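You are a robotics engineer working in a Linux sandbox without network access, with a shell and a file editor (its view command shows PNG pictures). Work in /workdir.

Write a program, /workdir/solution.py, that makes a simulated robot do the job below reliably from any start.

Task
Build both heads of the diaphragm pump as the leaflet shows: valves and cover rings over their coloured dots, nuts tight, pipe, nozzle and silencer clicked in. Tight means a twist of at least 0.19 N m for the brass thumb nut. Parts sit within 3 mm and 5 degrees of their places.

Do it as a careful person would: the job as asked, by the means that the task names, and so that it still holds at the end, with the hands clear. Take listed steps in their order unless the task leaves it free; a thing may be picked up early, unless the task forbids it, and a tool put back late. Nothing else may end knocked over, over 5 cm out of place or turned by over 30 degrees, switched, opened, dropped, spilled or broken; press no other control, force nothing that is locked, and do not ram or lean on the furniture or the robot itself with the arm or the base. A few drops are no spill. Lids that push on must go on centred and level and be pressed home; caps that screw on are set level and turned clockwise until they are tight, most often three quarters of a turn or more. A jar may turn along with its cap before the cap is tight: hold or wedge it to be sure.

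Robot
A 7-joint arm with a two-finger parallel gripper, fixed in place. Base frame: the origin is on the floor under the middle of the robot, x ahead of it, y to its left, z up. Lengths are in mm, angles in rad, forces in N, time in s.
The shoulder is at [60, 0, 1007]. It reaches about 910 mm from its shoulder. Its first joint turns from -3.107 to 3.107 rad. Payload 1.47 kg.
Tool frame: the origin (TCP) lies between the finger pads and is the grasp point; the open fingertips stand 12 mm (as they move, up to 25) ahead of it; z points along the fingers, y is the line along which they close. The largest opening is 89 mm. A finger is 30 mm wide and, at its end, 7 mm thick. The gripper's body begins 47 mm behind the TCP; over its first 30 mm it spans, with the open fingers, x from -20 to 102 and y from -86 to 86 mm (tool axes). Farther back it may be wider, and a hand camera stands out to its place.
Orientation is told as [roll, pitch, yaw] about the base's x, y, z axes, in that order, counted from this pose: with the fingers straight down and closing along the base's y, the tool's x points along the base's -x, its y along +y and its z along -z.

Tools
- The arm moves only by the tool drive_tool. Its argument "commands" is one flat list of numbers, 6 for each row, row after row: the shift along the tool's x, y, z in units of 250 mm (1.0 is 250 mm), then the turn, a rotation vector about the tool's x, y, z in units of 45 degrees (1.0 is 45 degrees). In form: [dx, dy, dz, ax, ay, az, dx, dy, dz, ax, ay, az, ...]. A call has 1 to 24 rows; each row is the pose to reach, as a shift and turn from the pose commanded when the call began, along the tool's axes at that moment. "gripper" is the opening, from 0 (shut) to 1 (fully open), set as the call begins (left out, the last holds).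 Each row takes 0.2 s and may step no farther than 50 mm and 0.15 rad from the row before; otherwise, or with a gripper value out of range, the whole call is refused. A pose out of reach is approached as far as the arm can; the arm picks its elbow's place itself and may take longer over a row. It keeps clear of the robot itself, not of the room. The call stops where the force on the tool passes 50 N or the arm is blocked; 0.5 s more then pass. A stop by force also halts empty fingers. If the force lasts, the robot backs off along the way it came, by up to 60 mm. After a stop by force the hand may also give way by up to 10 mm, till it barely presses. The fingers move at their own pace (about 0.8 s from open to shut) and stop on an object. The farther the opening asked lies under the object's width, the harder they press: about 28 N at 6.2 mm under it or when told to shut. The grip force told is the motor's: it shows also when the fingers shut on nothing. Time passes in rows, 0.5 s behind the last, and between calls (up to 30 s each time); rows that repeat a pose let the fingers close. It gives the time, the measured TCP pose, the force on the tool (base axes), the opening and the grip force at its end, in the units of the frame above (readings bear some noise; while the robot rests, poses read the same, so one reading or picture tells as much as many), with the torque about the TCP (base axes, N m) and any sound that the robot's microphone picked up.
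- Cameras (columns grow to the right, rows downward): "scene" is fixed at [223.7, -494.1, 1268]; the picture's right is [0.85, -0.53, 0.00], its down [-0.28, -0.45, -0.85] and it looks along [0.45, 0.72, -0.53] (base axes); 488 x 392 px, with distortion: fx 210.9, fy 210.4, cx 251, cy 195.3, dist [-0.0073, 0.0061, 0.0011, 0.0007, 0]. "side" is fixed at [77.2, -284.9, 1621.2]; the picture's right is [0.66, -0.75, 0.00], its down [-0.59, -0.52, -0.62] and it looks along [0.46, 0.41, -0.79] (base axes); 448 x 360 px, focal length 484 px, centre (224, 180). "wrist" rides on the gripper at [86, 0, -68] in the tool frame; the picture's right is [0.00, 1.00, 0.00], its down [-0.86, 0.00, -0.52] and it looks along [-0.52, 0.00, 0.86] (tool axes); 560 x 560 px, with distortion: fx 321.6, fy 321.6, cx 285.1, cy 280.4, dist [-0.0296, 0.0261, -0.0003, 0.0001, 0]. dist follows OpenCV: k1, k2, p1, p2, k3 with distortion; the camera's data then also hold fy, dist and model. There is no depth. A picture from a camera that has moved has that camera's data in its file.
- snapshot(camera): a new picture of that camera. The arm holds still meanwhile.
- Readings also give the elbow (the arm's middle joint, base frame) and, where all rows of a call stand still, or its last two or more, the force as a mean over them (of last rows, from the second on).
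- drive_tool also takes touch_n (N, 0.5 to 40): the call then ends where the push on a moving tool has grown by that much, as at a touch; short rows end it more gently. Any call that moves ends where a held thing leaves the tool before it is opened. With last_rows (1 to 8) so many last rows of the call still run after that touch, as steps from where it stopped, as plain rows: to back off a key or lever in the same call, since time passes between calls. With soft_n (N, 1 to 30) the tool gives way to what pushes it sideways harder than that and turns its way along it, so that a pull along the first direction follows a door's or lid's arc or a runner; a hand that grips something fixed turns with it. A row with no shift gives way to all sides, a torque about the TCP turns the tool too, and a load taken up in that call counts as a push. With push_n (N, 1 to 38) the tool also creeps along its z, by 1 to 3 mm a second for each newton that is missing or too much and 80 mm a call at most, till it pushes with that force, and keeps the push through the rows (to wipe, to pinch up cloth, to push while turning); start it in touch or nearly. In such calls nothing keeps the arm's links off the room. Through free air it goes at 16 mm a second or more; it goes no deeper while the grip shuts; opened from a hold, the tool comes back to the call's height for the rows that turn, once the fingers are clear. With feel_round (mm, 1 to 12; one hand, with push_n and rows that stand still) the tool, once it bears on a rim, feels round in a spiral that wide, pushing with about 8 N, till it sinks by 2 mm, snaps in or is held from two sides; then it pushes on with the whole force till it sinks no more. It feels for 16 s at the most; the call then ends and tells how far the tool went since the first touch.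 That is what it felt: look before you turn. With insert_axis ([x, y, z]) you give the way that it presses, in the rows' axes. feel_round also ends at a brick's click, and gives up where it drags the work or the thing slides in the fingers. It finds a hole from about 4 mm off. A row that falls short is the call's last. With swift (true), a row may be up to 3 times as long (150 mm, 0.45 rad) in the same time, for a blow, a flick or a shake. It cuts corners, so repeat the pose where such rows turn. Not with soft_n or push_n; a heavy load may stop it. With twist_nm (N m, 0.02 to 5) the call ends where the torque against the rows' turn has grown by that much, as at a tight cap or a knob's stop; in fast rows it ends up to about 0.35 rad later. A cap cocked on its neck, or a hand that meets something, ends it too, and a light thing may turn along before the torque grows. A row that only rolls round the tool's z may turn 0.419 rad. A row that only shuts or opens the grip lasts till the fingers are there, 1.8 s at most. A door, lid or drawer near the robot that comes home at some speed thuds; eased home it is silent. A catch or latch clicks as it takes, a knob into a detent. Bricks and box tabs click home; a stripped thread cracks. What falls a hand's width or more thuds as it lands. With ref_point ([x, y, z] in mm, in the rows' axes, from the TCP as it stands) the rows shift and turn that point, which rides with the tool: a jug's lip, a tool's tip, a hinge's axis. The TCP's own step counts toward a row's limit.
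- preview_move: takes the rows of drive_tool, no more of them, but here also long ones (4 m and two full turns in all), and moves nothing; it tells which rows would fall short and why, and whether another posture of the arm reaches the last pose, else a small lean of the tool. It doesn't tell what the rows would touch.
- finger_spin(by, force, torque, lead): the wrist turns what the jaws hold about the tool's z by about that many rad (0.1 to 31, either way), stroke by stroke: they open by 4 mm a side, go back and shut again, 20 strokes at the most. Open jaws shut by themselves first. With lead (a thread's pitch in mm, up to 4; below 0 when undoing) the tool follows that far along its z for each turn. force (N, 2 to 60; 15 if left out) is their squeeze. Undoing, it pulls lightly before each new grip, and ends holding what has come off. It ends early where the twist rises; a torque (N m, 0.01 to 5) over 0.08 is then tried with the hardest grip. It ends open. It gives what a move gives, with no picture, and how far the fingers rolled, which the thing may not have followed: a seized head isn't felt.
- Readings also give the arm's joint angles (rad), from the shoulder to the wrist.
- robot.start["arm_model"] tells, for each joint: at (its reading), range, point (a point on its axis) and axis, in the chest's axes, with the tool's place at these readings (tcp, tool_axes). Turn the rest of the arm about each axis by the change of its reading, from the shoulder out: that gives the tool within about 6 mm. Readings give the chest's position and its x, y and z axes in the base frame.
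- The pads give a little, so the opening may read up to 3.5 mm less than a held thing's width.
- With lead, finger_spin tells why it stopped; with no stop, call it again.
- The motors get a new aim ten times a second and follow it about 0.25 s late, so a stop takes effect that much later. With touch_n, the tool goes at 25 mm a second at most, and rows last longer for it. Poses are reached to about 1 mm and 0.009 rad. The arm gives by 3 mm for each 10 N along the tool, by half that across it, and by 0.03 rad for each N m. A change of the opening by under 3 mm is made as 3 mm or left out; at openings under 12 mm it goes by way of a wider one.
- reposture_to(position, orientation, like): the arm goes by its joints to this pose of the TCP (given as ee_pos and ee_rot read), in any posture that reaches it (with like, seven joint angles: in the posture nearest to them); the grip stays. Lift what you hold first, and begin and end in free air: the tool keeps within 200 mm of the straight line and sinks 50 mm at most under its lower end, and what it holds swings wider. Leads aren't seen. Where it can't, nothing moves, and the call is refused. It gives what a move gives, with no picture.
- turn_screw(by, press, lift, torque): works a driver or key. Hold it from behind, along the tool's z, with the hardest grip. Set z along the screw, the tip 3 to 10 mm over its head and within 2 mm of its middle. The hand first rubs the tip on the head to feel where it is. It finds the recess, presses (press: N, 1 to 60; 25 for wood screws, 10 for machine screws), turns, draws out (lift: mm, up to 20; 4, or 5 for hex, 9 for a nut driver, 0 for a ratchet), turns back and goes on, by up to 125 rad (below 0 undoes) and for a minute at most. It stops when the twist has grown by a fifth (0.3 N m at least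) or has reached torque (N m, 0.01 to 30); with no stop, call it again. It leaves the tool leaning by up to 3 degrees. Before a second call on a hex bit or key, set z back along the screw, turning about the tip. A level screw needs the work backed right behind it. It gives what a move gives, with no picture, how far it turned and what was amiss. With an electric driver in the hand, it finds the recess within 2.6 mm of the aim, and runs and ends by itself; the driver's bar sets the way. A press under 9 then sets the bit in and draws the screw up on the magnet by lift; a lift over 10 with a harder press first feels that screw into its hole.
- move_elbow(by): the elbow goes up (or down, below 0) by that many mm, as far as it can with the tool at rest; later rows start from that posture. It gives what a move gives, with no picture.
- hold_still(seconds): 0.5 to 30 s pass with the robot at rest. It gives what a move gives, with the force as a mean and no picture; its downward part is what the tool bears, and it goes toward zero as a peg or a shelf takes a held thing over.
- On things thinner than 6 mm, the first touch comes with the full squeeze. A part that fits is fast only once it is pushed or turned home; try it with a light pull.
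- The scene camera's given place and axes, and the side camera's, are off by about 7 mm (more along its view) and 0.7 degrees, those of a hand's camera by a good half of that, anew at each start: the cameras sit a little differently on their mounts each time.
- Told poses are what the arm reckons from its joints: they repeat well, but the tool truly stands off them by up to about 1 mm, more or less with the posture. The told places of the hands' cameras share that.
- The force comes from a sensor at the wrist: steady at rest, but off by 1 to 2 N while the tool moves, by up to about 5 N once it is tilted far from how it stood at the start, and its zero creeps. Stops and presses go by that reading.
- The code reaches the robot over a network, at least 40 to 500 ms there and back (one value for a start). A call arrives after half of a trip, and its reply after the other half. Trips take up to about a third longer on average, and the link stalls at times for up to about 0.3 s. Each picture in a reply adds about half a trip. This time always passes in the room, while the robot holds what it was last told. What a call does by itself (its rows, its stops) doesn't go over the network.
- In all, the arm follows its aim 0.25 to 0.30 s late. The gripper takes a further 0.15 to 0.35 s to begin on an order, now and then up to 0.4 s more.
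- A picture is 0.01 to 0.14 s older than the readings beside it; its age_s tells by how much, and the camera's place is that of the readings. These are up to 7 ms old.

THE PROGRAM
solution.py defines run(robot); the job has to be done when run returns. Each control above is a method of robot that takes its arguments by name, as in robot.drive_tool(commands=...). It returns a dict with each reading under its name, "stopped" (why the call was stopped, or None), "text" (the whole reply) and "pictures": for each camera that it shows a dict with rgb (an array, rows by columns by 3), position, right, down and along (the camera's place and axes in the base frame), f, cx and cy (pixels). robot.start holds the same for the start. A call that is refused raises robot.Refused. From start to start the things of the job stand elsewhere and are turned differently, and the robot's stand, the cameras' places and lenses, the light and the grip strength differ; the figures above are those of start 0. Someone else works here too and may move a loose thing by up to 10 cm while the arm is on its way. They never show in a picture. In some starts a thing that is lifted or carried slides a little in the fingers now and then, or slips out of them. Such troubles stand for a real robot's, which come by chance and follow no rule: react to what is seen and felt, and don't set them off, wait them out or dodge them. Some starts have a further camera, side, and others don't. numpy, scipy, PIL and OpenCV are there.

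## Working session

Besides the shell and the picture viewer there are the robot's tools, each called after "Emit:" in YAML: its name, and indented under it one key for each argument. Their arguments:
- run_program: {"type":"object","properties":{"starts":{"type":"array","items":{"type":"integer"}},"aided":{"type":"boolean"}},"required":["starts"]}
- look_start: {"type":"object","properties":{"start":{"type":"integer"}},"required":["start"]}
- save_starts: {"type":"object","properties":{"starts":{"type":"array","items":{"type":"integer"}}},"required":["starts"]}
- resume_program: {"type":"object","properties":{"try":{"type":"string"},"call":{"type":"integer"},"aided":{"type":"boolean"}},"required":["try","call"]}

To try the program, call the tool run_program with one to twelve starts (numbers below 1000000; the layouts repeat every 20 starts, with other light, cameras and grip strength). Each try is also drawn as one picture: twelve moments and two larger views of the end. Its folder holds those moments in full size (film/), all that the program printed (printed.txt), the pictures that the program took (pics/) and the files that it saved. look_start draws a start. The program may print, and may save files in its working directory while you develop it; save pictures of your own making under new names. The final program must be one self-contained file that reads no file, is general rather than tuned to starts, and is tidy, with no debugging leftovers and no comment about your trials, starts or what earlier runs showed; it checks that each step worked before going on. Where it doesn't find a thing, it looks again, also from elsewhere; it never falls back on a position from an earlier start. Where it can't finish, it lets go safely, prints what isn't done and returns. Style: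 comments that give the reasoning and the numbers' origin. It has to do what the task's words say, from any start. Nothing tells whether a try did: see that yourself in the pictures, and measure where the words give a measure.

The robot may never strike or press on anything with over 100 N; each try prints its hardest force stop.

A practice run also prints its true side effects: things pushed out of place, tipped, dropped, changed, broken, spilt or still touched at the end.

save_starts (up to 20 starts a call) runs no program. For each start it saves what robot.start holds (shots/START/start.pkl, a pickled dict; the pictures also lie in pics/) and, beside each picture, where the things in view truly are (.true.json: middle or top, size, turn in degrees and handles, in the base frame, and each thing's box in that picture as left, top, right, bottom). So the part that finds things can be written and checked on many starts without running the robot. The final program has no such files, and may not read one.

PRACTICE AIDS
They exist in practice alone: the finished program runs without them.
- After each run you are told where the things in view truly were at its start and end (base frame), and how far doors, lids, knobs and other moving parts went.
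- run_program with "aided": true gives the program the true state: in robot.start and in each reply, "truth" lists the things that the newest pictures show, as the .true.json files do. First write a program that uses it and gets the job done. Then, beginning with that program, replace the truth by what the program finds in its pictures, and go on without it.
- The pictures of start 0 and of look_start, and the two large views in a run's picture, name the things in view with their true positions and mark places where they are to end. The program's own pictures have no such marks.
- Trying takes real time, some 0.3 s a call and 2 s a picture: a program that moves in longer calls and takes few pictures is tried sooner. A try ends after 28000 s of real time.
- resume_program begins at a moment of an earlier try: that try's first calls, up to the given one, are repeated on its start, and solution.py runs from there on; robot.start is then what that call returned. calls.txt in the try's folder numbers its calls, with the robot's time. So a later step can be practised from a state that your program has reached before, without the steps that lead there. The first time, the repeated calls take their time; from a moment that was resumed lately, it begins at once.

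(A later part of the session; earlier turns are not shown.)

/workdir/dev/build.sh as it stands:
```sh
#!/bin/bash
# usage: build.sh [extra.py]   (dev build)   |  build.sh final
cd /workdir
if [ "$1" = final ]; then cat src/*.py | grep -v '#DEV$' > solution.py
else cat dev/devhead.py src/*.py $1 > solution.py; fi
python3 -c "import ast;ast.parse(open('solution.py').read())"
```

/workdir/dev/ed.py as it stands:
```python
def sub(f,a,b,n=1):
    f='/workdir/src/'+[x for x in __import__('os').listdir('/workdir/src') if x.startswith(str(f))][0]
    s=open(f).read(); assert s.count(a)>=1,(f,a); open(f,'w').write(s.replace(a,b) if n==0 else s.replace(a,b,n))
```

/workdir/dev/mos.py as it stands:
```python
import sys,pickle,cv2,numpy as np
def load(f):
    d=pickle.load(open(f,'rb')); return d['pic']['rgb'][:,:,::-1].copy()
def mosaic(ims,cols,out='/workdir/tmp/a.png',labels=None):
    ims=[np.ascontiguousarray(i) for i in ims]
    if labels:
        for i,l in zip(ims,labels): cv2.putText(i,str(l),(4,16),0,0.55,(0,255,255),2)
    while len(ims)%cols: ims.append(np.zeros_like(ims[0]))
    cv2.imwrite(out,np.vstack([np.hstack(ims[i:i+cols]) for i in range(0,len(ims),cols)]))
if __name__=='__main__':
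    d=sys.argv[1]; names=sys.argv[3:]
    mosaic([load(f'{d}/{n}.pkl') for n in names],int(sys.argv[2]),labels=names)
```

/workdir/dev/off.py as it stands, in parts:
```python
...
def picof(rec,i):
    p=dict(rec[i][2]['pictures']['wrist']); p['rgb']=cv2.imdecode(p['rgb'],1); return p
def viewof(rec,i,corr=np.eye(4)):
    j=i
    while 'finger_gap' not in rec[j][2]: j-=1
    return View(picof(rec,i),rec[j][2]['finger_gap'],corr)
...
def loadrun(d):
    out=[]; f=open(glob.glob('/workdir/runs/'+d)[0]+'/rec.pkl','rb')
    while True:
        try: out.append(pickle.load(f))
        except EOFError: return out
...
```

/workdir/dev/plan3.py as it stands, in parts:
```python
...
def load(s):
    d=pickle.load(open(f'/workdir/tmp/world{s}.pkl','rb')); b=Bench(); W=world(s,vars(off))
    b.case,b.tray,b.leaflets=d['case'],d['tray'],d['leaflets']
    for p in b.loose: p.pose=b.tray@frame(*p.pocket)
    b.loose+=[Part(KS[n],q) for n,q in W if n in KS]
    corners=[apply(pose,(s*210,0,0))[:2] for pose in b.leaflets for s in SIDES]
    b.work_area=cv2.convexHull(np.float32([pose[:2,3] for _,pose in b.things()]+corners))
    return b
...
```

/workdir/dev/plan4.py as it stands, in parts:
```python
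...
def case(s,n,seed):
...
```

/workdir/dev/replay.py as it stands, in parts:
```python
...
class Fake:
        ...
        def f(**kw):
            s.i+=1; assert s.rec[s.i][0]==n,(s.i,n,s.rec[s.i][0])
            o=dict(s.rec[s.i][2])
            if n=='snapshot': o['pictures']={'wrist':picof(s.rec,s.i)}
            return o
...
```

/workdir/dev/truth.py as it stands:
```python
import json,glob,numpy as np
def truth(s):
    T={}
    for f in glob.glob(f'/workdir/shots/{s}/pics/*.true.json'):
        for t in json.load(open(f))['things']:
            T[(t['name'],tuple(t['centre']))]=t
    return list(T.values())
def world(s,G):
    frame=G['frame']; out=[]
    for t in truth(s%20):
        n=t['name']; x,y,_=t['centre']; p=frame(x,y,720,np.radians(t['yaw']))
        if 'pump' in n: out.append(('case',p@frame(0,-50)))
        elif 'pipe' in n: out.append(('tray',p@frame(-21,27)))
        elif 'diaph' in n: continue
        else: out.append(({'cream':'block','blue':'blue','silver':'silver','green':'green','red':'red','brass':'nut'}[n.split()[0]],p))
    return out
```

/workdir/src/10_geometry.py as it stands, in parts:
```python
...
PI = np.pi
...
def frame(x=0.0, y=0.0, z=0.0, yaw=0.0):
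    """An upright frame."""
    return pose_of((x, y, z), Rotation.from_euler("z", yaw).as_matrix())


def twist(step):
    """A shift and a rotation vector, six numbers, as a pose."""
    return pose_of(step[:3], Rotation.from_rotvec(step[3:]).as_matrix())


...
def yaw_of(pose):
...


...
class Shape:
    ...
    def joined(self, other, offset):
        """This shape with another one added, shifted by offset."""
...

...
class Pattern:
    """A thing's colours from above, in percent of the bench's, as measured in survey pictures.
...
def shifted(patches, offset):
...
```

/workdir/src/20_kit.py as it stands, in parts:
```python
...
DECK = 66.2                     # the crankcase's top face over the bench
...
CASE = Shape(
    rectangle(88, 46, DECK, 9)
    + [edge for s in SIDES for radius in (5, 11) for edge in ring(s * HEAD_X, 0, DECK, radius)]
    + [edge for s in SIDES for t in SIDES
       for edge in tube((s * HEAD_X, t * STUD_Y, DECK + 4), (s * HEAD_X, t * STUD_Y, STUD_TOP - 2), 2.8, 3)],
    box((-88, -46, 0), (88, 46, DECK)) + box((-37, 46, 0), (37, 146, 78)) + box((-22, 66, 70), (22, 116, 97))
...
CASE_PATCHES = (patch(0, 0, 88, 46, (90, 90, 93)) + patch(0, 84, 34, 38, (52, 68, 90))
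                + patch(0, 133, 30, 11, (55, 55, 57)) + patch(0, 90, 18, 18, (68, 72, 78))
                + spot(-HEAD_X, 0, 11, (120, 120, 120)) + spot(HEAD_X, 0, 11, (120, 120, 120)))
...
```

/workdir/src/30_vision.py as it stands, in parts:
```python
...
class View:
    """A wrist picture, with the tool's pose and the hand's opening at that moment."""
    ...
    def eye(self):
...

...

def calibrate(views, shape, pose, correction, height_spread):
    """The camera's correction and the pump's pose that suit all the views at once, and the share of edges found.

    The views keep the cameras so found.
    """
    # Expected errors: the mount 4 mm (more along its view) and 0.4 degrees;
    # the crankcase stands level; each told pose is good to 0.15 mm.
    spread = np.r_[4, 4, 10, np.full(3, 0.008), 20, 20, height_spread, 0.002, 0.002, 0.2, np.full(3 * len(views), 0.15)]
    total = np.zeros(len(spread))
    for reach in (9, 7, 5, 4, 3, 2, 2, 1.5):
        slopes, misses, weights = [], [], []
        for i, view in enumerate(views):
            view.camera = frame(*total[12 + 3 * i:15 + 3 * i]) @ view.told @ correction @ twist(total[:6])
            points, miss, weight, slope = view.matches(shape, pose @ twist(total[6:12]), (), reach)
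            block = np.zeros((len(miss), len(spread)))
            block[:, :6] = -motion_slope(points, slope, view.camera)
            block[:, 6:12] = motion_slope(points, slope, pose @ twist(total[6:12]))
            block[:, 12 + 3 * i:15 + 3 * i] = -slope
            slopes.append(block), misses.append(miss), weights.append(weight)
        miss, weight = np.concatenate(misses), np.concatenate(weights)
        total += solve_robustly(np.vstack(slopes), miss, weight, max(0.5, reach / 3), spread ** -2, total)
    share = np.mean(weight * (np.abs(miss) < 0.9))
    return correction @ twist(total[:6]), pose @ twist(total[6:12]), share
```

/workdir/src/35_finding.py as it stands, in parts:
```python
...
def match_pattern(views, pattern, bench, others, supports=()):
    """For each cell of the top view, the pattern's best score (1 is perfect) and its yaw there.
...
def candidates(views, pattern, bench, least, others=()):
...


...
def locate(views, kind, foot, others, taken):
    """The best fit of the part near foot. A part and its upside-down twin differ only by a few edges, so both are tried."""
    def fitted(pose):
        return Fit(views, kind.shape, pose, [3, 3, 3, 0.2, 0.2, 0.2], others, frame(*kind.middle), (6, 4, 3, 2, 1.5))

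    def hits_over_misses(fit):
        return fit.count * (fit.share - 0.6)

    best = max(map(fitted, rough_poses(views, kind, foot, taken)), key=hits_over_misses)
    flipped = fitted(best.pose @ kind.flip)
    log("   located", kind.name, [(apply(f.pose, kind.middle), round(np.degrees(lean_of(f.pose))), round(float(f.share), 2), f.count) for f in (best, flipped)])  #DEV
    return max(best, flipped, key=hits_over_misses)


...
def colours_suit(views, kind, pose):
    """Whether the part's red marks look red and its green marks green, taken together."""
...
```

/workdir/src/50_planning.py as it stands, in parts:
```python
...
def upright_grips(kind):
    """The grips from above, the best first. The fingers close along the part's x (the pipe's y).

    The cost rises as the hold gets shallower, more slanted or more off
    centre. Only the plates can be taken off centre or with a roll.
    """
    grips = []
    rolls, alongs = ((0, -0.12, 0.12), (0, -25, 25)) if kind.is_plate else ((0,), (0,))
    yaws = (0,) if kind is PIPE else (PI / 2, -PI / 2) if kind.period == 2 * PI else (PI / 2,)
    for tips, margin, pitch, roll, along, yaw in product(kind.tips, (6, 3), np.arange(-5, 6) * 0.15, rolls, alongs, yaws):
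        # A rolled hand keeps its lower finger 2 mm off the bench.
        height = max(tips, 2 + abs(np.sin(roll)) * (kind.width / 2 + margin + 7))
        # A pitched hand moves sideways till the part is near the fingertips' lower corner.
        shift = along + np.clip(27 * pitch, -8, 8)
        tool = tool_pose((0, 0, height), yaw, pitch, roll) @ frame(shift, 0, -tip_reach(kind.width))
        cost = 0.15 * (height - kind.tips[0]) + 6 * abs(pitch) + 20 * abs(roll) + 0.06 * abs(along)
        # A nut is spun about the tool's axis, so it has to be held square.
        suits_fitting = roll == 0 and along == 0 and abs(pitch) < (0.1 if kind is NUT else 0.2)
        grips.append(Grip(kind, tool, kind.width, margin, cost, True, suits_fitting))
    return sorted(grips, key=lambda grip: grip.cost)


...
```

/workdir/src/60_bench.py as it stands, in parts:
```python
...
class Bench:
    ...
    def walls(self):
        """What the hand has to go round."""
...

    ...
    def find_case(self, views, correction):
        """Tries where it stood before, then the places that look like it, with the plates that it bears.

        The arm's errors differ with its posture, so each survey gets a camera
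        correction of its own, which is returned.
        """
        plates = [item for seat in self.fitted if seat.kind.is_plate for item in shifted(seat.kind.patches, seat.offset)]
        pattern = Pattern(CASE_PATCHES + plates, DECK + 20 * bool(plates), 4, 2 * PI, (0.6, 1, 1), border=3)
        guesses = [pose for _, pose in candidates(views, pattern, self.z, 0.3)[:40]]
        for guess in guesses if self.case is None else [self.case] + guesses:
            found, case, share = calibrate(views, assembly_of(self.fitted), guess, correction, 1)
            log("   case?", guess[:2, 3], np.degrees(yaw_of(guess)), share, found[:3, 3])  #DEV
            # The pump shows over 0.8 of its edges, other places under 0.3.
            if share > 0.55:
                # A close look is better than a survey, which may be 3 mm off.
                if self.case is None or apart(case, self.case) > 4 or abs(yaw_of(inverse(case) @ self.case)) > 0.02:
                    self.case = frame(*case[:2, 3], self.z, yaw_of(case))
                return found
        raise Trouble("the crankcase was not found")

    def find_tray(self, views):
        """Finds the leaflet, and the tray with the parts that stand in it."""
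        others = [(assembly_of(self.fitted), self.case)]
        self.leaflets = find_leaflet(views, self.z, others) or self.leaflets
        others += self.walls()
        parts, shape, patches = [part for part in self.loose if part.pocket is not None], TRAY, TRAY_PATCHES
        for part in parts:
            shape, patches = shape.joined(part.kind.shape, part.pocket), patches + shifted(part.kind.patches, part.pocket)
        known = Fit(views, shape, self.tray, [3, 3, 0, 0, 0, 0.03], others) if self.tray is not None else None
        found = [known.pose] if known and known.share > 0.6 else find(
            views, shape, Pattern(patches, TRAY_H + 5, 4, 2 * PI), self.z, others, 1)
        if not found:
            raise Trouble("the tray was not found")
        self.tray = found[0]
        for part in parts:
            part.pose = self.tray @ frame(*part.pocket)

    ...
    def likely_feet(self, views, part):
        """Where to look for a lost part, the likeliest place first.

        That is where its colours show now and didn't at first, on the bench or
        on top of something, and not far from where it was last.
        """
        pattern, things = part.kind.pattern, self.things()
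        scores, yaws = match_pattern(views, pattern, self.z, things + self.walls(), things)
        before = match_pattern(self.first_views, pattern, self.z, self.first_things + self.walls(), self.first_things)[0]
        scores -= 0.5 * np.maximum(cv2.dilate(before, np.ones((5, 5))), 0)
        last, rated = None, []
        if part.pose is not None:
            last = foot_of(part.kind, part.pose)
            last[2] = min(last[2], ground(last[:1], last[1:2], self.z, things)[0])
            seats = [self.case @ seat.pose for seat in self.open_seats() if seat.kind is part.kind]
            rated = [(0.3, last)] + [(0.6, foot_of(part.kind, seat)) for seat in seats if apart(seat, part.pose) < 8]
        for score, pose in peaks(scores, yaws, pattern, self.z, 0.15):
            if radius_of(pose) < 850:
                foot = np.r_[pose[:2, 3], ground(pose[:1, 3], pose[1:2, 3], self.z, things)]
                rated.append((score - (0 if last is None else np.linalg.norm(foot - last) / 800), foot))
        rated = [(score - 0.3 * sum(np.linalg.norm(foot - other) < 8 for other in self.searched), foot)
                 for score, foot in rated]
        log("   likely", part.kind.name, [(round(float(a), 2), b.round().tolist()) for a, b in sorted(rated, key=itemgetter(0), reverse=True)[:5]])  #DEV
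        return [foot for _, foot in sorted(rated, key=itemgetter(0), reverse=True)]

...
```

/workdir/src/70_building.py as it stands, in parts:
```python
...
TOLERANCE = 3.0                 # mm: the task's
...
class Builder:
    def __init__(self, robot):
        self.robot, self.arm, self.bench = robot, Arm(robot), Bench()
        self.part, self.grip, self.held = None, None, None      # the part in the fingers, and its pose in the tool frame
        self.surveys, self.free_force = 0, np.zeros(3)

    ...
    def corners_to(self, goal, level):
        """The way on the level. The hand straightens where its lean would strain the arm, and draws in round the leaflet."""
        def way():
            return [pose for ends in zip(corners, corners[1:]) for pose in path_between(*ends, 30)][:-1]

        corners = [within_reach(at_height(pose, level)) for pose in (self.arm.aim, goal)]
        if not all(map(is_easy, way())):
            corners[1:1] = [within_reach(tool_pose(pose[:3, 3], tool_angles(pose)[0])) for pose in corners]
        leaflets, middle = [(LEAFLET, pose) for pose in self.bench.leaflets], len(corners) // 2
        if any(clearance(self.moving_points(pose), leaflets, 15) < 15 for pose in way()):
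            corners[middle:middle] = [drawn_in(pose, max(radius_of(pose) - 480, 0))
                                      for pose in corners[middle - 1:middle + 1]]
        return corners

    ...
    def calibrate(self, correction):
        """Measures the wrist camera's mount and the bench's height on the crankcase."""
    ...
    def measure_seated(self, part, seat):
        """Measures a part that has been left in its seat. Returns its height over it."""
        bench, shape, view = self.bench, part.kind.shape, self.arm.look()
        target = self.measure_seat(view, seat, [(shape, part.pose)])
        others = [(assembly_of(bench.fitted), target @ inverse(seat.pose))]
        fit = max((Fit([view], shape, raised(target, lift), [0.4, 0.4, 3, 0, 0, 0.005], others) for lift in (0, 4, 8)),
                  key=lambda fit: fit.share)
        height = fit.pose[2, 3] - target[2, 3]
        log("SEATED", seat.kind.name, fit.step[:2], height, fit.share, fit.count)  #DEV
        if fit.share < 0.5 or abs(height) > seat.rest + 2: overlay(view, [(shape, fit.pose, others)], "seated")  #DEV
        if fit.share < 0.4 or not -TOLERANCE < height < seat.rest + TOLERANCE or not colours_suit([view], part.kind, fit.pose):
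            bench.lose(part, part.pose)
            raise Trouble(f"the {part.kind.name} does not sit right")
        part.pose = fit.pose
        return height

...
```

```bash
cd /workdir; grep -v "swing\|drive" runs/025_start141/log.txt | cut -c1-200; for s in 151 144 153; do echo == $s; grep "LAY\|NOTE\|TRUTH\|TROUBLE\|ASIDE\|EXAMINED" runs/025_start$s/log.txt | cut -c1-170; done; ls runs/025_start141/pics | head -30; grep -h "calibrated" runs/02*/log.txt runs/01[89]*/log.txt | cut -c1-120
```

```text
[5]     offset [-0.95 -0.51  1.05 -0.19 -0.93  0.74]
[8]     offset [-1.04 -0.26  1.09  0.46 -0.6  -0.17]
[11]     offset [-1.21 -0.39  1.01  0.8  -0.44  0.38]
[14]     offset [-1.1  -0.21  0.95 -0.67 -1.41  0.83]
[17]     offset [-1.22 -0.38  0.91 -0.69 -0.79  0.83]
[20]     offset [-1.14 -0.73  1.19 -0.01 -1.32  2.37]
[23]     offset [-1.31 -0.99  1.15  0.17 -2.04  0.95]
[26]     offset [-0.91 -0.45  0.93  1.42 -2.    0.61]
[26]    case? [ 456. -104.] 6.031 0.59 [-1.52  3.2  -0.74]
[34]     offset [-1.09 -0.39  1.03  0.61 -1.3   0.06]
[39]     offset [-0.87 -0.07  0.91  0.89 -1.43  1.73]
[44]     offset [-0.97 -0.55  1.03  0.56 -1.82  0.29]
[49]     offset [-0.99 -0.37  0.75  0.66 -0.15  1.03]
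[54]     offset [-0.63 -0.14  0.95 -0.58 -1.27  1.11]
[54] calibrated [ 0.9   1.78 -5.61] [ 464.98 -106.02  721.31] 9.836 0.504
== 151
[54] ASIDE pipe [596.63 169.53] [560.  40.] [0. 0.]
[117] EXAMINED pipe [559.74  40.36 718.9 ] [560.41  40.62 744.5 ] 0.0 0.737 1627 5 True
[117] NOTE no place pipe 1
[117] LAY diaphragm 1 26 [array([-120.,   -9.,    0.]), array([112.,  60.,  -0.])] 1.971
[196] EXAMINED diaphragm [479.91 219.67 718.9 ] [483.2  210.54 731.1 ] 30.503 0.777 1277 5 True
[196] TRUTH diaphragm [-0.2  -1.54 -0.1 ] 31 30.503
[196] NOTE no way to lay diaphragm 2
[196] ASIDE diaphragm [483.16 210.63] [520. 100.] [30.5  0. ]
[268] EXAMINED diaphragm [519.79 100.03 718.9 ] [520.72 101.08 730.7 ] 0.0 0.808 1334 5 True
[268] TRUTH diaphragm [ 0.28 -1.08  0.3 ] 0 0.0
== 144
[53] LAY red valve 1 14 [array([-135.,  -28.,   -0.]), array([135.,  62.,  -0.])] 2.861
[137] EXAMINED red valve [359.62 380.43 720.86] [360.34 380.27 727.5 ] 90.0 0.912 1044 5 True
[137] TRUTH red valve [-0.34 -0.27 -0.5 ] 90 90.0
[137] ASIDE red valve [367.42 373.21] [619.24 301.84] [90.   11.46]
[220] EXAMINED red valve [620.16 300.44 720.86] [618.9  303.61 730.86] 0.0 0.905 988 5 True
[220] TRUTH red valve [ 0.1  -0.61 -0.86] 0 0.0
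[220] ASIDE thumb nut [467.04 472.82] [560. 160.] [0. 0.]
[249] NOTE no way to lay thumb nut 1
== 153
[54] LAY blue cover 1 56 [array([-164.,  -26.,    0.]), array([113.,  64.,   0.])] 2.327
[143] EXAMINED blue cover [460.41  79.71 720.23] [460.29  79.24 764.23] 90.0 0.826 1461 5 True
[143] TRUTH blue cover [-1.29 -0.24 -0.23] 90 90.0
[143] NOTE no way to lay blue cover 2
[143] ASIDE blue cover [465.55  66.26] [460.  80.] [90.  0.]
[220] EXAMINED blue cover [460.15  79.91 720.23] [459.85  80.15 734.23] 0.0 0.876 1948 5 True
[220] TRUTH blue cover [-1.85 -0.15 -0.23] 0 0.0
[220] LAY valve block 1 56 [array([150., -26.,   0.]), array([-158.,   64.,   -0.])] 1.686
[300] EXAMINED valve block [ 420.67 -220.49  720.23] [ 421.04 -220.19  764.23] 90.0 0.821 1195 5 True
[300] TRUTH valve block [-1.04  0.19 -0.23] 90 90.0
[300] NOTE no place valve block 2
[300] ASIDE valve block [ 432.15 -215.67] [ 420. -220.] [90.  0.]
[377] EXAMINED valve block [ 420.13 -219.7   720.23] [ 420.33 -219.36  732.23] 0.0 0.947 1402 5 True
[377] TRUTH valve block [-1.33  0.36 -0.23] 0 0.0
000_scene.json
000_scene.png
000_side.json
000_side.png
000_wrist.json
000_wrist.png
006_wrist.json
006_wrist.png
009_wrist.json
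009_wrist.png
013_wrist.json
013_wrist.png
016_wrist.json
016_wrist.png
020_wrist.json
020_wrist.png
023_wrist.json
023_wrist.png
027_wrist.json
027_wrist.png
030_wrist.json
030_wrist.png
040_wrist.json
040_wrist.png
046_wrist.json
046_wrist.png
052_wrist.json
052_wrist.png
058_wrist.json
058_wrist.png
[53] calibrated [1.14 5.91 4.27] [529.2  111.58 721.32] -116.727 0.877
[53] calibrated [-2.03  2.39 -9.92] [509.27  14.32 720.16] -90.339 0.847
[53] calibrated [-1.2  -0.63  6.73] [432.88  10.73 720.38] -3.971 0.884
[54] calibrated [ 1.87 -0.72  0.37] [628.6   27.79 719.99] 77.847 0.813
[54] calibrated [-5.85  1.52  5.28] [ 471.03 -106.34  720.35] 9.703 0.931
[53] calibrated [-1.35  1.8   4.07] [448.41  50.37 720.92] -89.964 0.927
[53] calibrated [ 2.57 -1.62 -1.07] [501.2   65.35 719.51] 89.321 0.898
[54] calibrated [-0.06  1.64  7.75] [648.62 -88.63 721.06] -6.393 0.839
[54] calibrated [ 3.45 -0.2  -5.02] [533.76 -29.35 720.46] -179.902 0.93
[53] calibrated [-0.72  2.74 12.42] [569.02  57.57 719.92] 162.058 0.917
[53] calibrated [ 2.06  2.3  -9.74] [432.18  10.69 720.57] -3.952 0.938
[54] calibrated [ 0.9   1.78 -5.61] [ 464.98 -106.02  721.31] 9.836 0.504
[53] calibrated [2.63 0.72 6.94] [449.7   50.57 720.86] -90.006 0.92
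[54] calibrated [-1.61  0.16 -2.27] [649.06 -88.69 718.9 ] -6.378 0.943
[54] calibrated [-3.63  5.7  -0.17] [535.01 -28.93 720.23] -179.786 0.927
[50] calibrated [ 1.76  1.04 -6.73] [487.63 -12.01 719.1 ] -91.281 0.923
[49] calibrated [  1.17  -4.26 -10.1 ] [551.04  63.51 720.4 ] -89.605 0.912
[49] calibrated [-2.53  1.87 12.56] [546.11  83.81 719.98] -100.326 0.929
[50] calibrated [ 1.26 -2.33  2.98] [648.16 -89.64 720.35] -6.456 0.919
[53] calibrated [-3.78  3.32 -1.19] [528.99 111.92 720.16] -116.307 0.885
[53] calibrated [-3.1   3.38 -1.42] [509.1   12.18 720.49] -90.34 0.864
[53] calibrated [-5.56  0.99 -7.7 ] [432.73  12.13 720.33] -4.049 0.936
[54] calibrated [ 2.66  1.84 -4.39] [552.45 -79.16 720.14] -88.204 0.887
```

```bash
cd /workdir; cat dev/v.py | head -30; cat dev/replay.py; python3 dev/v.py 3 400 025_start141:11 025_start141:34 025_start141:39 025_start141:44 025_start141:49 025_start141:54
```

```text
import sys; sys.path.insert(0,'/workdir/dev')
from off import *
# usage: v.py out cols size run:call:x,y,w ...
ims=[];recs={}
cols,size=int(sys.argv[1]),int(sys.argv[2])
for a in sys.argv[3:]:
    p=a.split(':'); r=p[0]
    if r not in recs: recs[r]=loadrun(r)
    rec=recs[r]; i=int(p[1])
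    while rec[i][0]!='snapshot': i-=1
    im=picof(rec,i)['rgb'][:,:,::-1]
    if len(p)>2: x,y,w=map(int,p[2].split(',')); im=im[y:y+w,x:x+w]
    im=cv2.resize(im,(size,size),interpolation=cv2.INTER_CUBIC); cv2.putText(im,f'{r[-3:]}:{i}',(3,14),0,0.5,(0,255,255),1); ims.append(im)
while len(ims)%cols: ims.append(ims[0]*0)
cv2.imwrite('/workdir/tmp/a.png',np.vstack([np.hstack(ims[i:i+cols]) for i in range(0,len(ims),cols)]))
import sys,time; sys.path.insert(0,'/workdir/dev')
import off
from off import *
off.check_map=lambda b:None
off.DEG=D; off.SKIP_NUTS=True
class Fake:
    class Refused(Exception): pass
    def __init__(s,rec): s.rec=rec; s.i=0; s.start=rec[0][2]
    def __getattr__(s,n):
        def f(**kw):
            s.i+=1; assert s.rec[s.i][0]==n,(s.i,n,s.rec[s.i][0])
            o=dict(s.rec[s.i][2])
            if n=='snapshot': o['pictures']={'wrist':picof(s.rec,s.i)}
            return o
        return f
def surveyed(run):
    b=Builder(Fake(loadrun(run))); b.survey(); return b
```

View /workdir/tmp/a.png

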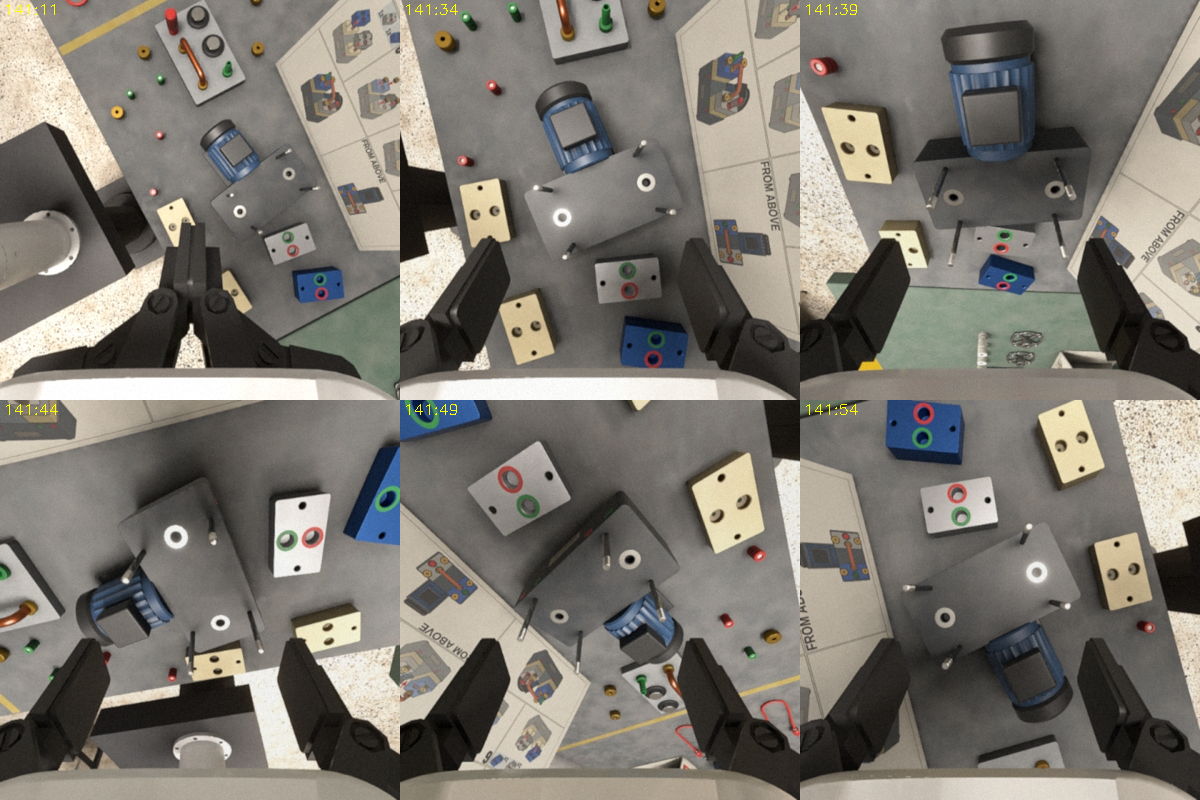

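```bash
cd /workdir; cat dev/off.py; cat > dev/cal1.py <<'EOF'
import sys; sys.path.insert(0,'/workdir/dev')
from replay import *
rec=loadrun('025_start141')
idx=[i for i,r in enumerate(rec) if r[0]=='snapshot']
V=[View(picof(rec,i),rec[i-1][2]['finger_gap'],np.eye(4)) for i in idx[:13]]
sv,cv=V[:8],V[8:]
pattern = Pattern(CASE_PATCHES, DECK, 4, 2 * PI, (0.6, 1, 1), border=3)
c=candidates(sv,pattern,720,0.3)
print([(round(float(s),2),p[:2,3].tolist(),round(np.degrees(yaw_of(p)))) for s,p in c[:5]])
g=c[0][1]
for dx,dy in [(0,0),(10,0),(-10,0),(0,10),(0,-10)]:
    t=time.time(); f,case,share=calibrate(sv,CASE,g@frame(dx,dy),np.eye(4),1)
    t1=time.time(); f2,case2,share2=calibrate(cv,CASE,frame(*case[:2,3],720,yaw_of(case)),f,20)
    print(dx,dy,case[:3,3],np.degrees(yaw_of(case)).round(1),round(share,2),f[:3,3],round(t1-t,1),'|',case2[:3,3],round(share2,2),f2[:3,3])
EOF
python3 dev/cal1.py
```

```text
import glob,pickle,sys,os,cv2,numpy as np
np.set_printoptions(precision=2,suppress=True,linewidth=200)
sys.path.insert(0,'/workdir/dev')
from mos import mosaic
def log(*a): pass
def extra(r): return ''
def overlay(*a,**k): pass
for _f in sorted(glob.glob('/workdir/src/*.py')): exec(compile(open(_f).read(),_f,'exec'))
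def rundir(n): return glob.glob(f'/workdir/runs/{int(n):03d}_*')[0]
def loadrec(n):
    out=[]; f=open(rundir(n)+'/rec.pkl','rb')
    while True:
        try: out.append(pickle.load(f))
        except EOFError: return out
def picof(rec,i):
    p=dict(rec[i][2]['pictures']['wrist']); p['rgb']=cv2.imdecode(p['rgb'],1); return p
def viewof(rec,i,corr=np.eye(4)):
    j=i
    while 'finger_gap' not in rec[j][2]: j-=1
    return View(picof(rec,i),rec[j][2]['finger_gap'],corr)
def draw(view,items,k=3,box=None,size=None):
    im=cv2.resize(view.rgb.astype('uint8')[:,:,::-1],None,fx=k,fy=k,interpolation=cv2.INTER_CUBIC)
    for it in items:
        for u in view.edges_of(*it)[1]: cv2.circle(im,tuple(int(a) for a in (u+.5)*k),1,(255,0,255),-1)
    if box: x,y,w=[int(k*b) for b in box]; im=im[max(y,0):y+w,max(x,0):x+w]
    return cv2.resize(im,(size,size),interpolation=cv2.INTER_AREA) if size else im
D=np.array([1,1,1,57.3,57.3,57.3])
def loadrun(d):
    out=[]; f=open(glob.glob('/workdir/runs/'+d)[0]+'/rec.pkl','rb')
    while True:
        try: out.append(pickle.load(f))
        except EOFError: return out
def survey_views(s):
    rec=loadrun((f'0[01][09]_start{s}' if s<40 else f'015_start{s}')); return [viewof(rec,i) for i,r in enumerate(rec) if r[0]=='snapshot']
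[(0.72, [456.0, -104.0], 6), (0.71, [368.0, -40.0], -80), (0.63, [536.0, -16.0], 96), (0.63, [392.0, -280.0], -107), (0.63, [564.0, -284.0], 103)]
0 0 [ 461.87 -103.99  719.95] 10.2 0.59 [-1.52  3.2  -0.74] 0.2 | [ 464.98 -106.02  721.31] 0.5 [ 0.9   1.78 -5.61]
10 0 [ 468.38 -108.54  719.97] 9.6 0.86 [ 6.02  3.05 -2.9 ] 0.2 | [ 468.46 -107.59  720.19] 0.86 [ 4.33  3.49 -4.03]
-10 0 [ 446.54 -106.04  719.98] 10.0 0.23 [ 0.93  2.59 -1.22] 0.2 | [ 445.29 -109.31  720.11] 0.17 [-0.37 -0.15 -4.31]
0 10 [ 465.86 -102.89  719.99] 10.1 0.52 [-0.7   4.34 -0.71] 0.2 | [ 468.47 -107.57  720.2 ] 0.86 [ 4.    3.63 -4.07]
0 -10 [ 458.81 -102.7   720.03] 7.7 0.33 [-7.06  1.91  3.71] 0.2 | [ 459.39 -102.89  723.3 ] 0.43 [-3.99  0.25 -8.46]
```

```bash
cd /workdir; python3 - <<'EOF'
import sys; sys.path.insert(0,'dev')
from ed import sub
sub(30,'''def calibrate(views, shape, pose, correction, height_spread):
    """The camera's correction and the pump's pose that suit all the views at once, and the share of edges found.

    The views keep the cameras so found.
    """
''','''def adjust_jointly(views, shape, pose, correction, height_spread):
    """The camera's correction and the pump's pose that suit all the views at once, and the share of edges found.

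    The views keep the cameras so found.
    """
''')
sub(30,'''    return correction @ twist(total[:6]), pose @ twist(total[6:12]), share
''','''    return correction @ twist(total[:6]), pose @ twist(total[6:12]), share


def calibrate(views, shape, pose, correction, height_spread):
    """The best joint adjustment from poses round the guess; from 10 mm off, one may lock onto the wrong edges."""
    def adjusted(start):
        return adjust_jointly(views, shape, start, correction, height_spread)

    starts = [pose @ frame(x, y) for x, y in product((0, -9, 9), repeat=2)]
    return adjusted(max(starts, key=lambda start: adjusted(start)[2]))
''')
sub(35,'''    """The best fit of the part near foot. A part and its upside-down twin differ only by a few edges, so both are tried."""
''','''    """The best fit of the part near foot. Upside down it differs only by a few edges, so both ways up are tried."""
''')
sub(50,'''    for tips, margin, pitch, roll, along, yaw in product(kind.tips, (6, 3), np.arange(-5, 6) * 0.15, rolls, alongs, yaws):
''','''    pitches = np.arange(-5, 6) * 0.15
    for tips, margin, pitch, roll, along, yaw in product(kind.tips, (6, 3), pitches, rolls, alongs, yaws):
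''')
sub(70,'''        self.part, self.grip, self.held = None, None, None      # the part in the fingers, and its pose in the tool frame
''','''        self.part, self.grip = None, None       # the part in the fingers, and how it was taken
        self.held = None                        # its pose in the tool frame
''')
sub(70,'''        """The way on the level. The hand straightens where its lean would strain the arm, and draws in round the leaflet."""
''','''        """The way on the level. The hand straightens if its lean would strain the arm, and keeps off the leaflet."""
''')
sub(70,'''        if fit.share < 0.4 or not -TOLERANCE < height < seat.rest + TOLERANCE or not colours_suit([view], part.kind, fit.pose):
''','''        is_seen = fit.share >= 0.4 and colours_suit([view], part.kind, fit.pose)
        if not is_seen or not -TOLERANCE < height < seat.rest + TOLERANCE:
''')
sub(60,'''        plates = [item for seat in self.fitted if seat.kind.is_plate for item in shifted(seat.kind.patches, seat.offset)]
''','''        plates = [item for seat in self.fitted if seat.kind.is_plate
                  for item in shifted(seat.kind.patches, seat.offset)]
''')
sub(60,'''            shape, patches = shape.joined(part.kind.shape, part.pocket), patches + shifted(part.kind.patches, part.pocket)
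''','''            shape = shape.joined(part.kind.shape, part.pocket)
            patches = patches + shifted(part.kind.patches, part.pocket)
''')
sub(60,'''        before = match_pattern(self.first_views, pattern, self.z, self.first_things + self.walls(), self.first_things)[0]
''','''        first_things = self.first_things
        before, _ = match_pattern(self.first_views, pattern, self.z, first_things + self.walls(), first_things)
''')
EOF
cat > dev/cal2.py <<'EOF'
import sys; sys.path.insert(0,'/workdir/dev')
from replay import *
def head(d,n=60):
    out=[]; f=open(d,'rb')
    try:
        for _ in range(n): out.append(pickle.load(f))
    except EOFError: pass
    return out
k=int(sys.argv[1])
for d in sorted(glob.glob('runs/01[5-9]_*/rec.pkl')+glob.glob('runs/02[0-25]_*/rec.pkl'))[k::2]:
    rec=head(d); idx=[i for i,r in enumerate(rec) if r[0]=='snapshot']
    if len(idx)<8: continue
    sv=[viewof(rec,i) for i in idx[:8]]
    pattern = Pattern(CASE_PATCHES, DECK, 4, 2 * PI, (0.6, 1, 1), border=3)
    c=candidates(sv,pattern,720,0.3)
    t=time.time()
    print(d[5:17],[(round(float(s),2),round(float(adjust_jointly(sv,CASE,p,np.eye(4),1)[2]),2),round(float(calibrate(sv,CASE,p,np.eye(4),1)[2]),2)) for s,p in c[:4]],round(time.time()-t),flush=True)
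EOF
(OMP_NUM_THREADS=1 timeout 560 python3 dev/cal2.py 0 > tmp/c0.txt 2>&1 &  OMP_NUM_THREADS=1 timeout 560 python3 dev/cal2.py 1 > tmp/c1.txt 2>&1; wait); cat tmp/c0.txt tmp/c1.txt | tr -d ' '
```

```text
015_start41/[(0.72,0.16,0.19),(0.69,0.93,0.93),(0.67,0.23,0.25),(0.67,0.09,0.15)]8
015_start56/[(0.69,0.86,0.86),(0.67,0.12,0.14),(0.66,0.07,0.11),(0.65,0.09,0.11)]9
016_start61/[(0.7,0.16,0.2),(0.68,0.94,0.94),(0.67,0.21,0.25),(0.66,0.14,0.15)]8
016_start73/[(0.72,0.96,0.96),(0.7,0.14,0.18),(0.7,0.16,0.17),(0.68,0.12,0.15)]8
017_start66/[(0.69,0.93,0.93),(0.68,0.11,0.16),(0.67,0.16,0.19),(0.65,0.11,0.13)]9
017_start76/[(0.7,0.88,0.88),(0.67,0.1,0.13),(0.65,0.1,0.11),(0.62,0.09,0.1)]8
018_start102[(0.75,0.93,0.93),(0.68,0.15,0.16),(0.67,0.16,0.2),(0.64,0.16,0.18)]8
018_start107[(0.69,0.93,0.93),(0.66,0.13,0.13),(0.65,0.17,0.17),(0.61,0.15,0.18)]9
019_start100[(0.68,0.05,0.07),(0.68,0.88,0.88),(0.6,0.11,0.13),(0.6,0.14,0.14)]9
019_start108[(0.73,0.93,0.94),(0.7,0.21,0.27),(0.68,0.08,0.1),(0.68,0.13,0.15)]9
020_start120[(0.69,0.09,0.1),(0.68,0.9,0.9),(0.64,0.15,0.15),(0.62,0.14,0.14)]9
020_start128[(0.72,0.89,0.89),(0.71,0.07,0.09),(0.71,0.11,0.12),(0.7,0.19,0.2)]8
022_start124[(0.74,0.94,0.94),(0.72,0.18,0.21),(0.68,0.11,0.14),(0.65,0.14,0.18)]9
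022_start131[(0.68,0.09,0.11),(0.64,0.12,0.15),(0.63,0.81,0.81),(0.61,0.15,0.27)]9
022_start136[(0.67,0.14,0.15),(0.66,0.11,0.13),(0.65,0.08,0.08),(0.62,0.93,0.93)]9
025_start141[(0.72,0.59,0.86),(0.71,0.15,0.19),(0.63,0.13,0.17),(0.63,0.12,0.16)]8
025_start151[(0.67,0.12,0.12),(0.65,0.94,0.94),(0.62,0.06,0.06),(0.62,0.11,0.12)]8
015_start49/[(0.75,0.89,0.89),(0.69,0.12,0.15),(0.68,0.16,0.16),(0.67,0.09,0.1)]9
015_start58/[(0.72,0.92,0.93),(0.67,0.18,0.21),(0.67,0.08,0.11),(0.63,0.13,0.13)]8
016_start69/[(0.69,0.09,0.11),(0.68,0.11,0.14),(0.67,0.13,0.14),(0.66,0.83,0.83)]8
016_start78/[(0.74,0.93,0.93),(0.68,0.08,0.12),(0.65,0.2,0.24),(0.65,0.17,0.33)]7
017_start72/[(0.71,0.93,0.93),(0.68,0.06,0.08),(0.66,0.13,0.16),(0.6,0.13,0.16)]9
017_start78/[(0.74,0.93,0.93),(0.7,0.13,0.15),(0.69,0.08,0.09),(0.65,0.19,0.23)]7
018_start105[(0.7,0.92,0.93),(0.65,0.14,0.15),(0.64,0.12,0.13),(0.64,0.21,0.21)]9
018_start111[(0.69,0.18,0.21),(0.68,0.13,0.14),(0.67,0.21,0.21),(0.65,0.94,0.94)]8
019_start103[(0.72,0.92,0.92),(0.69,0.19,0.19),(0.67,0.2,0.21),(0.64,0.16,0.17)]9
019_start119[(0.76,0.87,0.87),(0.69,0.15,0.17),(0.65,0.05,0.09),(0.63,0.13,0.2)]9
020_start123[(0.75,0.87,0.87),(0.66,0.13,0.18),(0.66,0.1,0.16),(0.66,0.17,0.17)]8
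020_start132[(0.72,0.83,0.83),(0.68,0.13,0.14),(0.67,0.06,0.08),(0.64,0.11,0.13)]9
022_start121[(0.67,0.92,0.92),(0.66,0.12,0.12),(0.65,0.14,0.16),(0.64,0.16,0.18)]8
022_start129[(0.69,0.07,0.08),(0.69,0.09,0.16),(0.67,0.88,0.88),(0.65,0.13,0.14)]9
022_start133[(0.7,0.94,0.94),(0.68,0.13,0.18),(0.65,0.21,0.21),(0.64,0.08,0.08)]9
022_start148[(0.76,0.93,0.93),(0.69,0.22,0.26),(0.68,0.11,0.13),(0.67,0.07,0.07)]9
025_start144[(0.72,0.93,0.94),(0.72,0.19,0.19),(0.67,0.1,0.13),(0.65,0.18,0.21)]9
025_start153[(0.69,0.93,0.93),(0.68,0.11,0.12),(0.68,0.12,0.16),(0.65,0.14,0.17)]8
```

```bash
cd /workdir; cat dev/plan4.py; ls dev
```

```text
import sys,time; sys.path.insert(0,'/workdir/dev')
from plan3 import *
K={k.name:k for k in (GREEN_VALVE,RED_VALVE,NUT,BLOCK,BLUE_COVER,SILVER_COVER,PIPE,NOZZLE,SILENCER,DIAPHRAGM)}
LIES={DIAPHRAGM:[(31,0),(180,0)],BLOCK:[(180,0),(0,90),(90,0)],BLUE_COVER:[(180,0),(0,90)],SILVER_COVER:[(180,0),(0,90)],GREEN_VALVE:[(90,0),(180,0)],RED_VALVE:[(90,0),(180,0)],NUT:[(180,0),(67,0),(90,0)],PIPE:[(100.3,0)],NOZZLE:[(90,0),(100,0)],SILENCER:[(90,0)]}
def case(s,n,seed):
    rng=np.random.default_rng(seed); b=load(s); parts,fit=pickle.load(open(f'/workdir/tmp/states{s}.pkl','rb'))[n]
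    b.loose=[Part(K[k],p,q) for k,p,q in parts]; b.fitted=[sum(b.steps,[])[i] for i in fit]
    seat=b.open_seats()[0]; part=next(p for p in b.loose if p.kind is seat.kind); k=part.kind
    a,c=part.pose[:2,3],(b.case@seat.pose)[:2,3]; b.take(part); lie=LIES[k][rng.integers(len(LIES[k]))]
    for _ in range(500):
        xy=a+(c-a)*rng.random()+rng.normal(size=2)*15
        pose=frame(*xy,b.z,rng.random()*7)@resting(k,tilted(*np.radians(lie)))
        room=clearance(apply(pose,k.shape.skin),b.things(),60)
        if room>0.5: break
    b.leave(part,pose); return b,part,lie,room
if __name__=='__main__':
  t00=time.time()
  for seed in range(int(sys.argv[1]),10000):
    if time.time()-t00>float(sys.argv[2]): break
    rng=np.random.default_rng(seed+999); s=int(rng.integers(20)); n=int(rng.integers(17))
    if not os.path.exists(f'/workdir/tmp/states{s}.pkl'): continue
    t0=time.time(); b,part,lie,room=case(s,n,seed); out=[]; r=radius_of(part.pose)
    while len(out)<6 and step(b,out) is True: pass
    print(s,n,seed,part.kind.name,lie,f'room {room:.0f} r {r:.0f}:',' '.join(out),round(time.time()-t0),flush=True)
base.py
build.sh
cal1.py
cal2.py
col.py
det.py
det2.py
devhead.py
dims.py
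ed.py
grips.py
map1.py
mos.py
off.py
ov.py
plan1.py
plan2.py
plan3.py
plan4.py
prof.py
replay.py
sum.py
t1.py
t10.py
t11.py
t12.py
t13.py
t14.py
t15.py
t16.py
t2.py
t3.py
t4.py
t5.py
t6.py
t7.py
t8.py
t9.py
tmp1.py
truth.py
v.py
vis.py
wall.py
worlds.py
x_drop.py
x_lay.py
x_near.py
x_torque.py
x_torque2.py
```

```bash
cd /workdir; cat dev/plan3.py; ls tmp/states*.pkl | wc -l; (OMP_NUM_THREADS=1 timeout 560 python3 dev/plan4.py 2000 480 > tmp/c0.txt 2>&1 &  OMP_NUM_THREADS=1 timeout 560 python3 dev/plan4.py 3000 480 > tmp/c1.txt 2>&1; wait); cat tmp/c0.txt tmp/c1.txt | wc -l; cat tmp/c0.txt tmp/c1.txt | grep -i "pipe\|nozzle\|silencer\|stuck\|fail\|Error" | cut -c1-150
```

```text
import sys,time; sys.path.insert(0,'/workdir/dev')
import off
from off import *
from truth import world
KS={'block':BLOCK,'blue':BLUE_COVER,'silver':SILVER_COVER,'green':GREEN_VALVE,'red':RED_VALVE,'nut':NUT}
def load(s):
    d=pickle.load(open(f'/workdir/tmp/world{s}.pkl','rb')); b=Bench(); W=world(s,vars(off))
    b.case,b.tray,b.leaflets=d['case'],d['tray'],d['leaflets']
    for p in b.loose: p.pose=b.tray@frame(*p.pocket)
    b.loose+=[Part(KS[n],q) for n,q in W if n in KS]
    corners=[apply(pose,(s*210,0,0))[:2] for pose in b.leaflets for s in SIDES]
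    b.work_area=cv2.convexHull(np.float32([pose[:2,3] for _,pose in b.things()]+corners))
    return b
def step(b,out):
    part,plan=None if b.fitted else b.crowded_part(),None
    if part is None: part,plan=b.choose()
    if plan:
        out.append(f'{part.kind.name[:2]}{plan.cost:.0f}'); b.take(part); b.fitted.append(plan.sites[1].seat); return part
    for p in [part]+b.neighbours(part):
        plan=b.plan_aside(p)
        if plan: break
    else: out.append('STUCK '+part.kind.name); return False
    g,start,end=plan; l=np.degrees(lean_of(end))
    out.append(f'<{p.kind.name[:2]} {np.degrees(lean_of(start)):.0f}>{l:.0f} p{np.degrees(tool_angles(start@g.tool)[1]):.0f}>')
    # what the part does when let go
    t={11:0,69:31}.get(round(l),90 if round(l)==101 and not p.kind.below else None)
    if t is not None: end=frame(*apply(end,p.kind.middle)[:2],b.z,np.arctan2(end[0,2],-end[1,2]))@resting(p.kind,tilted(np.radians(t)))
    b.leave(p,end); return True
if __name__=='__main__':
  for s in map(int,sys.argv[1:]):
    t0=time.time(); b=load(s); out=[]; snaps={}
    while b.open_seats() and len(out)<30:
        snaps.setdefault(len(b.fitted),([(p.kind.name,p.pose,p.pocket) for p in b.loose],[sum(b.steps,[]).index(x) for x in b.fitted]))
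        if not step(b,out): break
    print(s,' '.join(out),round(time.time()-t0),flush=True)
    pickle.dump(snaps,open(f'/workdir/tmp/states{s}.pkl','wb'))
20
103
6 15 2002 nozzle (100, 0) room 4 r 516: <no 100>100 p-8> <no 100>0 p61> no7 12
6 14 2005 pipe (100.3, 0) room 2 r 540: <pi 100>100 p-3> <pi 100>0 p61> pi0 4
15 14 2009 pipe (100.3, 0) room 4 r 511: <pi 100>100 p-19> <pi 100>0 p61> pi0 6
5 14 2010 pipe (100.3, 0) room 1 r 569: <no 0>0 p0> STUCK pipe 5
18 14 2012 pipe (100.3, 0) room 2 r 637: <pi 100>100 p-25> <pi 100>0 p61> pi0 7
13 13 2017 thumb nut (67, 0) room 3 r 473: STUCK thumb nut 4
12 12 2021 thumb nut (90, 0) room 60 r 772: STUCK thumb nut 1
4 3 2035 valve block (180, 0) room 4 r 354: STUCK valve block 1
4 15 2039 nozzle (100, 0) room 12 r 438: STUCK nozzle 4
0 14 2045 pipe (100.3, 0) room 3 r 523: <pi 100>100 p-26> <pi 100>0 p61> pi0 14
8 15 2046 nozzle (90, 0) room 24 r 450: <no 90>0 p-38> no7 7
6 15 2047 nozzle (90, 0) room 16 r 524: <no 90>100 p-6> <no 100>0 p61> no7 14
17 7 3001 green valve (90, 0) room 6 r 487: <pi 0>0 p-0> STUCK green valve 7
2 10 3003 thumb nut (90, 0) room 6 r 379: STUCK thumb nut 5
17 15 3006 nozzle (90, 0) room 1 r 491: STUCK nozzle 1
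3 7 3007 red valve (180, 0) room 6 r 513: STUCK red valve 9
18 14 3013 pipe (100.3, 0) room 6 r 618: <pi 100>100 p-19> <pi 100>0 p61> pi0 5
8 15 3016 nozzle (100, 0) room 11 r 440: <no 100>100 p-2> <no 100>0 p61> no7 11
11 5 3017 green valve (90, 0) room 10 r 537: STUCK green valve 1
13 15 3020 nozzle (100, 0) room 10 r 554: STUCK nozzle 1
4 15 3023 nozzle (90, 0) room 2 r 478: <no 90>100 p-18> <no 100>0 p61> no7 13
2 10 3034 thumb nut (180, 0) room 5 r 372: STUCK thumb nut 3
18 3 3039 valve block (0, 90) room 18 r 635: STUCK valve block 1
16 14 3051 pipe (100.3, 0) room 4 r 553: <pi 100>100 p-25> <pi 100>0 p61> pi0 10
3 15 3054 nozzle (90, 0) room 26 r 510: <no 90>100 p-6> <no 100>0 p61> no7 15
```

```bash
cd /workdir; for d in runs/01[6-9]_* runs/02[02]_*; do n=$(grep -c "PART\|ASIDE" $d/log.txt); echo "$(basename $d) picks $n: $(grep -h "TROUBLE" $d/log.txt | sed 's/.*TROUBLE//' | cut -c1-42 | tr '\n' ';')"; done; cat tmp/c0.txt tmp/c1.txt | grep STUCK
```

```text
016_start61 picks 18:  the crankcase was not found; a move was stopped: stopped in row 5: the; the red valve is no longer where it was s; a pose was out of reach; the pipe is not home; no pipe was found; no pipe was found;
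016_start69 picks 18:  the fingers missed the diaphragm; the pipe is not home; no pipe was found; no pipe was found;
016_start73 picks 17:  a move was stopped: stopped in row 5: the; a move was stopped: stopped in row 4: the; the pipe is not home; no pipe was found; no pipe was found;
016_start78 picks 0:  a pose was out of reach; a pose was out of reach; a pose was out of reach;
017_start66 picks 18: 
017_start72 picks 11:  a move was stopped: the held thing left t; the green valve is no longer where it was; the green valve is no longer where it was;
017_start76 picks 0:  the crankcase was not found; the crankcase was not found; the crankcase was not found;
017_start78 picks 19: 
018_start102 picks 0: 
018_start105 picks 0:  the pipe is no longer where it was seen; the diaphragm is no longer where it was s; the diaphragm is no longer where it was s; the green valve is no longer where it was; the thumb nut is no longer where it was s;
018_start107 picks 0: 
018_start111 picks 0:  a move was stopped: stopped in row 4: the;
019_start100 picks 0:  the green valve is no longer where it was;
019_start103 picks 3: 
019_start108 picks 2: 
019_start119 picks 1:  a move was stopped: stopped in row 4: the;
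020_start120 picks 18: 
020_start123 picks 23:  the silver cover is no longer where it wa; the part slipped out of the fingers; the part slipped out of the fingers;
020_start128 picks 4:  the fingers missed the valve block; it found no way there; nothing moved; it found no way there; nothing moved; it found no way there; nothing moved; it found no way there; nothing moved; it found no way there; nothing moved; it found no way there; nothing moved;
020_start132 picks 20:  the part slipped out of the fingers;
022_start121 picks 2:  a pose was out of reach;
022_start124 picks 4: 
022_start129 picks 19:  the silver cover is no longer where it wa;
022_start131 picks 2:  a pose was out of reach; a pose was out of reach;
022_start133 picks 2: 
022_start136 picks 19: 
022_start148 picks 19: 
5 14 2010 pipe (100.3, 0) room 1 r 569: <no 0>0 p0> STUCK pipe 5
13 13 2017 thumb nut (67, 0) room 3 r 473: STUCK thumb nut 4
12 12 2021 thumb nut (90, 0) room 60 r 772: STUCK thumb nut 1
4 3 2035 valve block (180, 0) room 4 r 354: STUCK valve block 1
4 15 2039 nozzle (100, 0) room 12 r 438: STUCK nozzle 4
17 7 3001 green valve (90, 0) room 6 r 487: <pi 0>0 p-0> STUCK green valve 7
2 10 3003 thumb nut (90, 0) room 6 r 379: STUCK thumb nut 5
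17 15 3006 nozzle (90, 0) room 1 r 491: STUCK nozzle 1
3 7 3007 red valve (180, 0) room 6 r 513: STUCK red valve 9
11 5 3017 green valve (90, 0) room 10 r 537: STUCK green valve 1
13 15 3020 nozzle (100, 0) room 10 r 554: STUCK nozzle 1
2 10 3034 thumb nut (180, 0) room 5 r 372: STUCK thumb nut 3
18 3 3039 valve block (0, 90) room 18 r 635: STUCK valve block 1
```

```bash
cd /workdir; dev/build.sh
```

```text
(no output)
```

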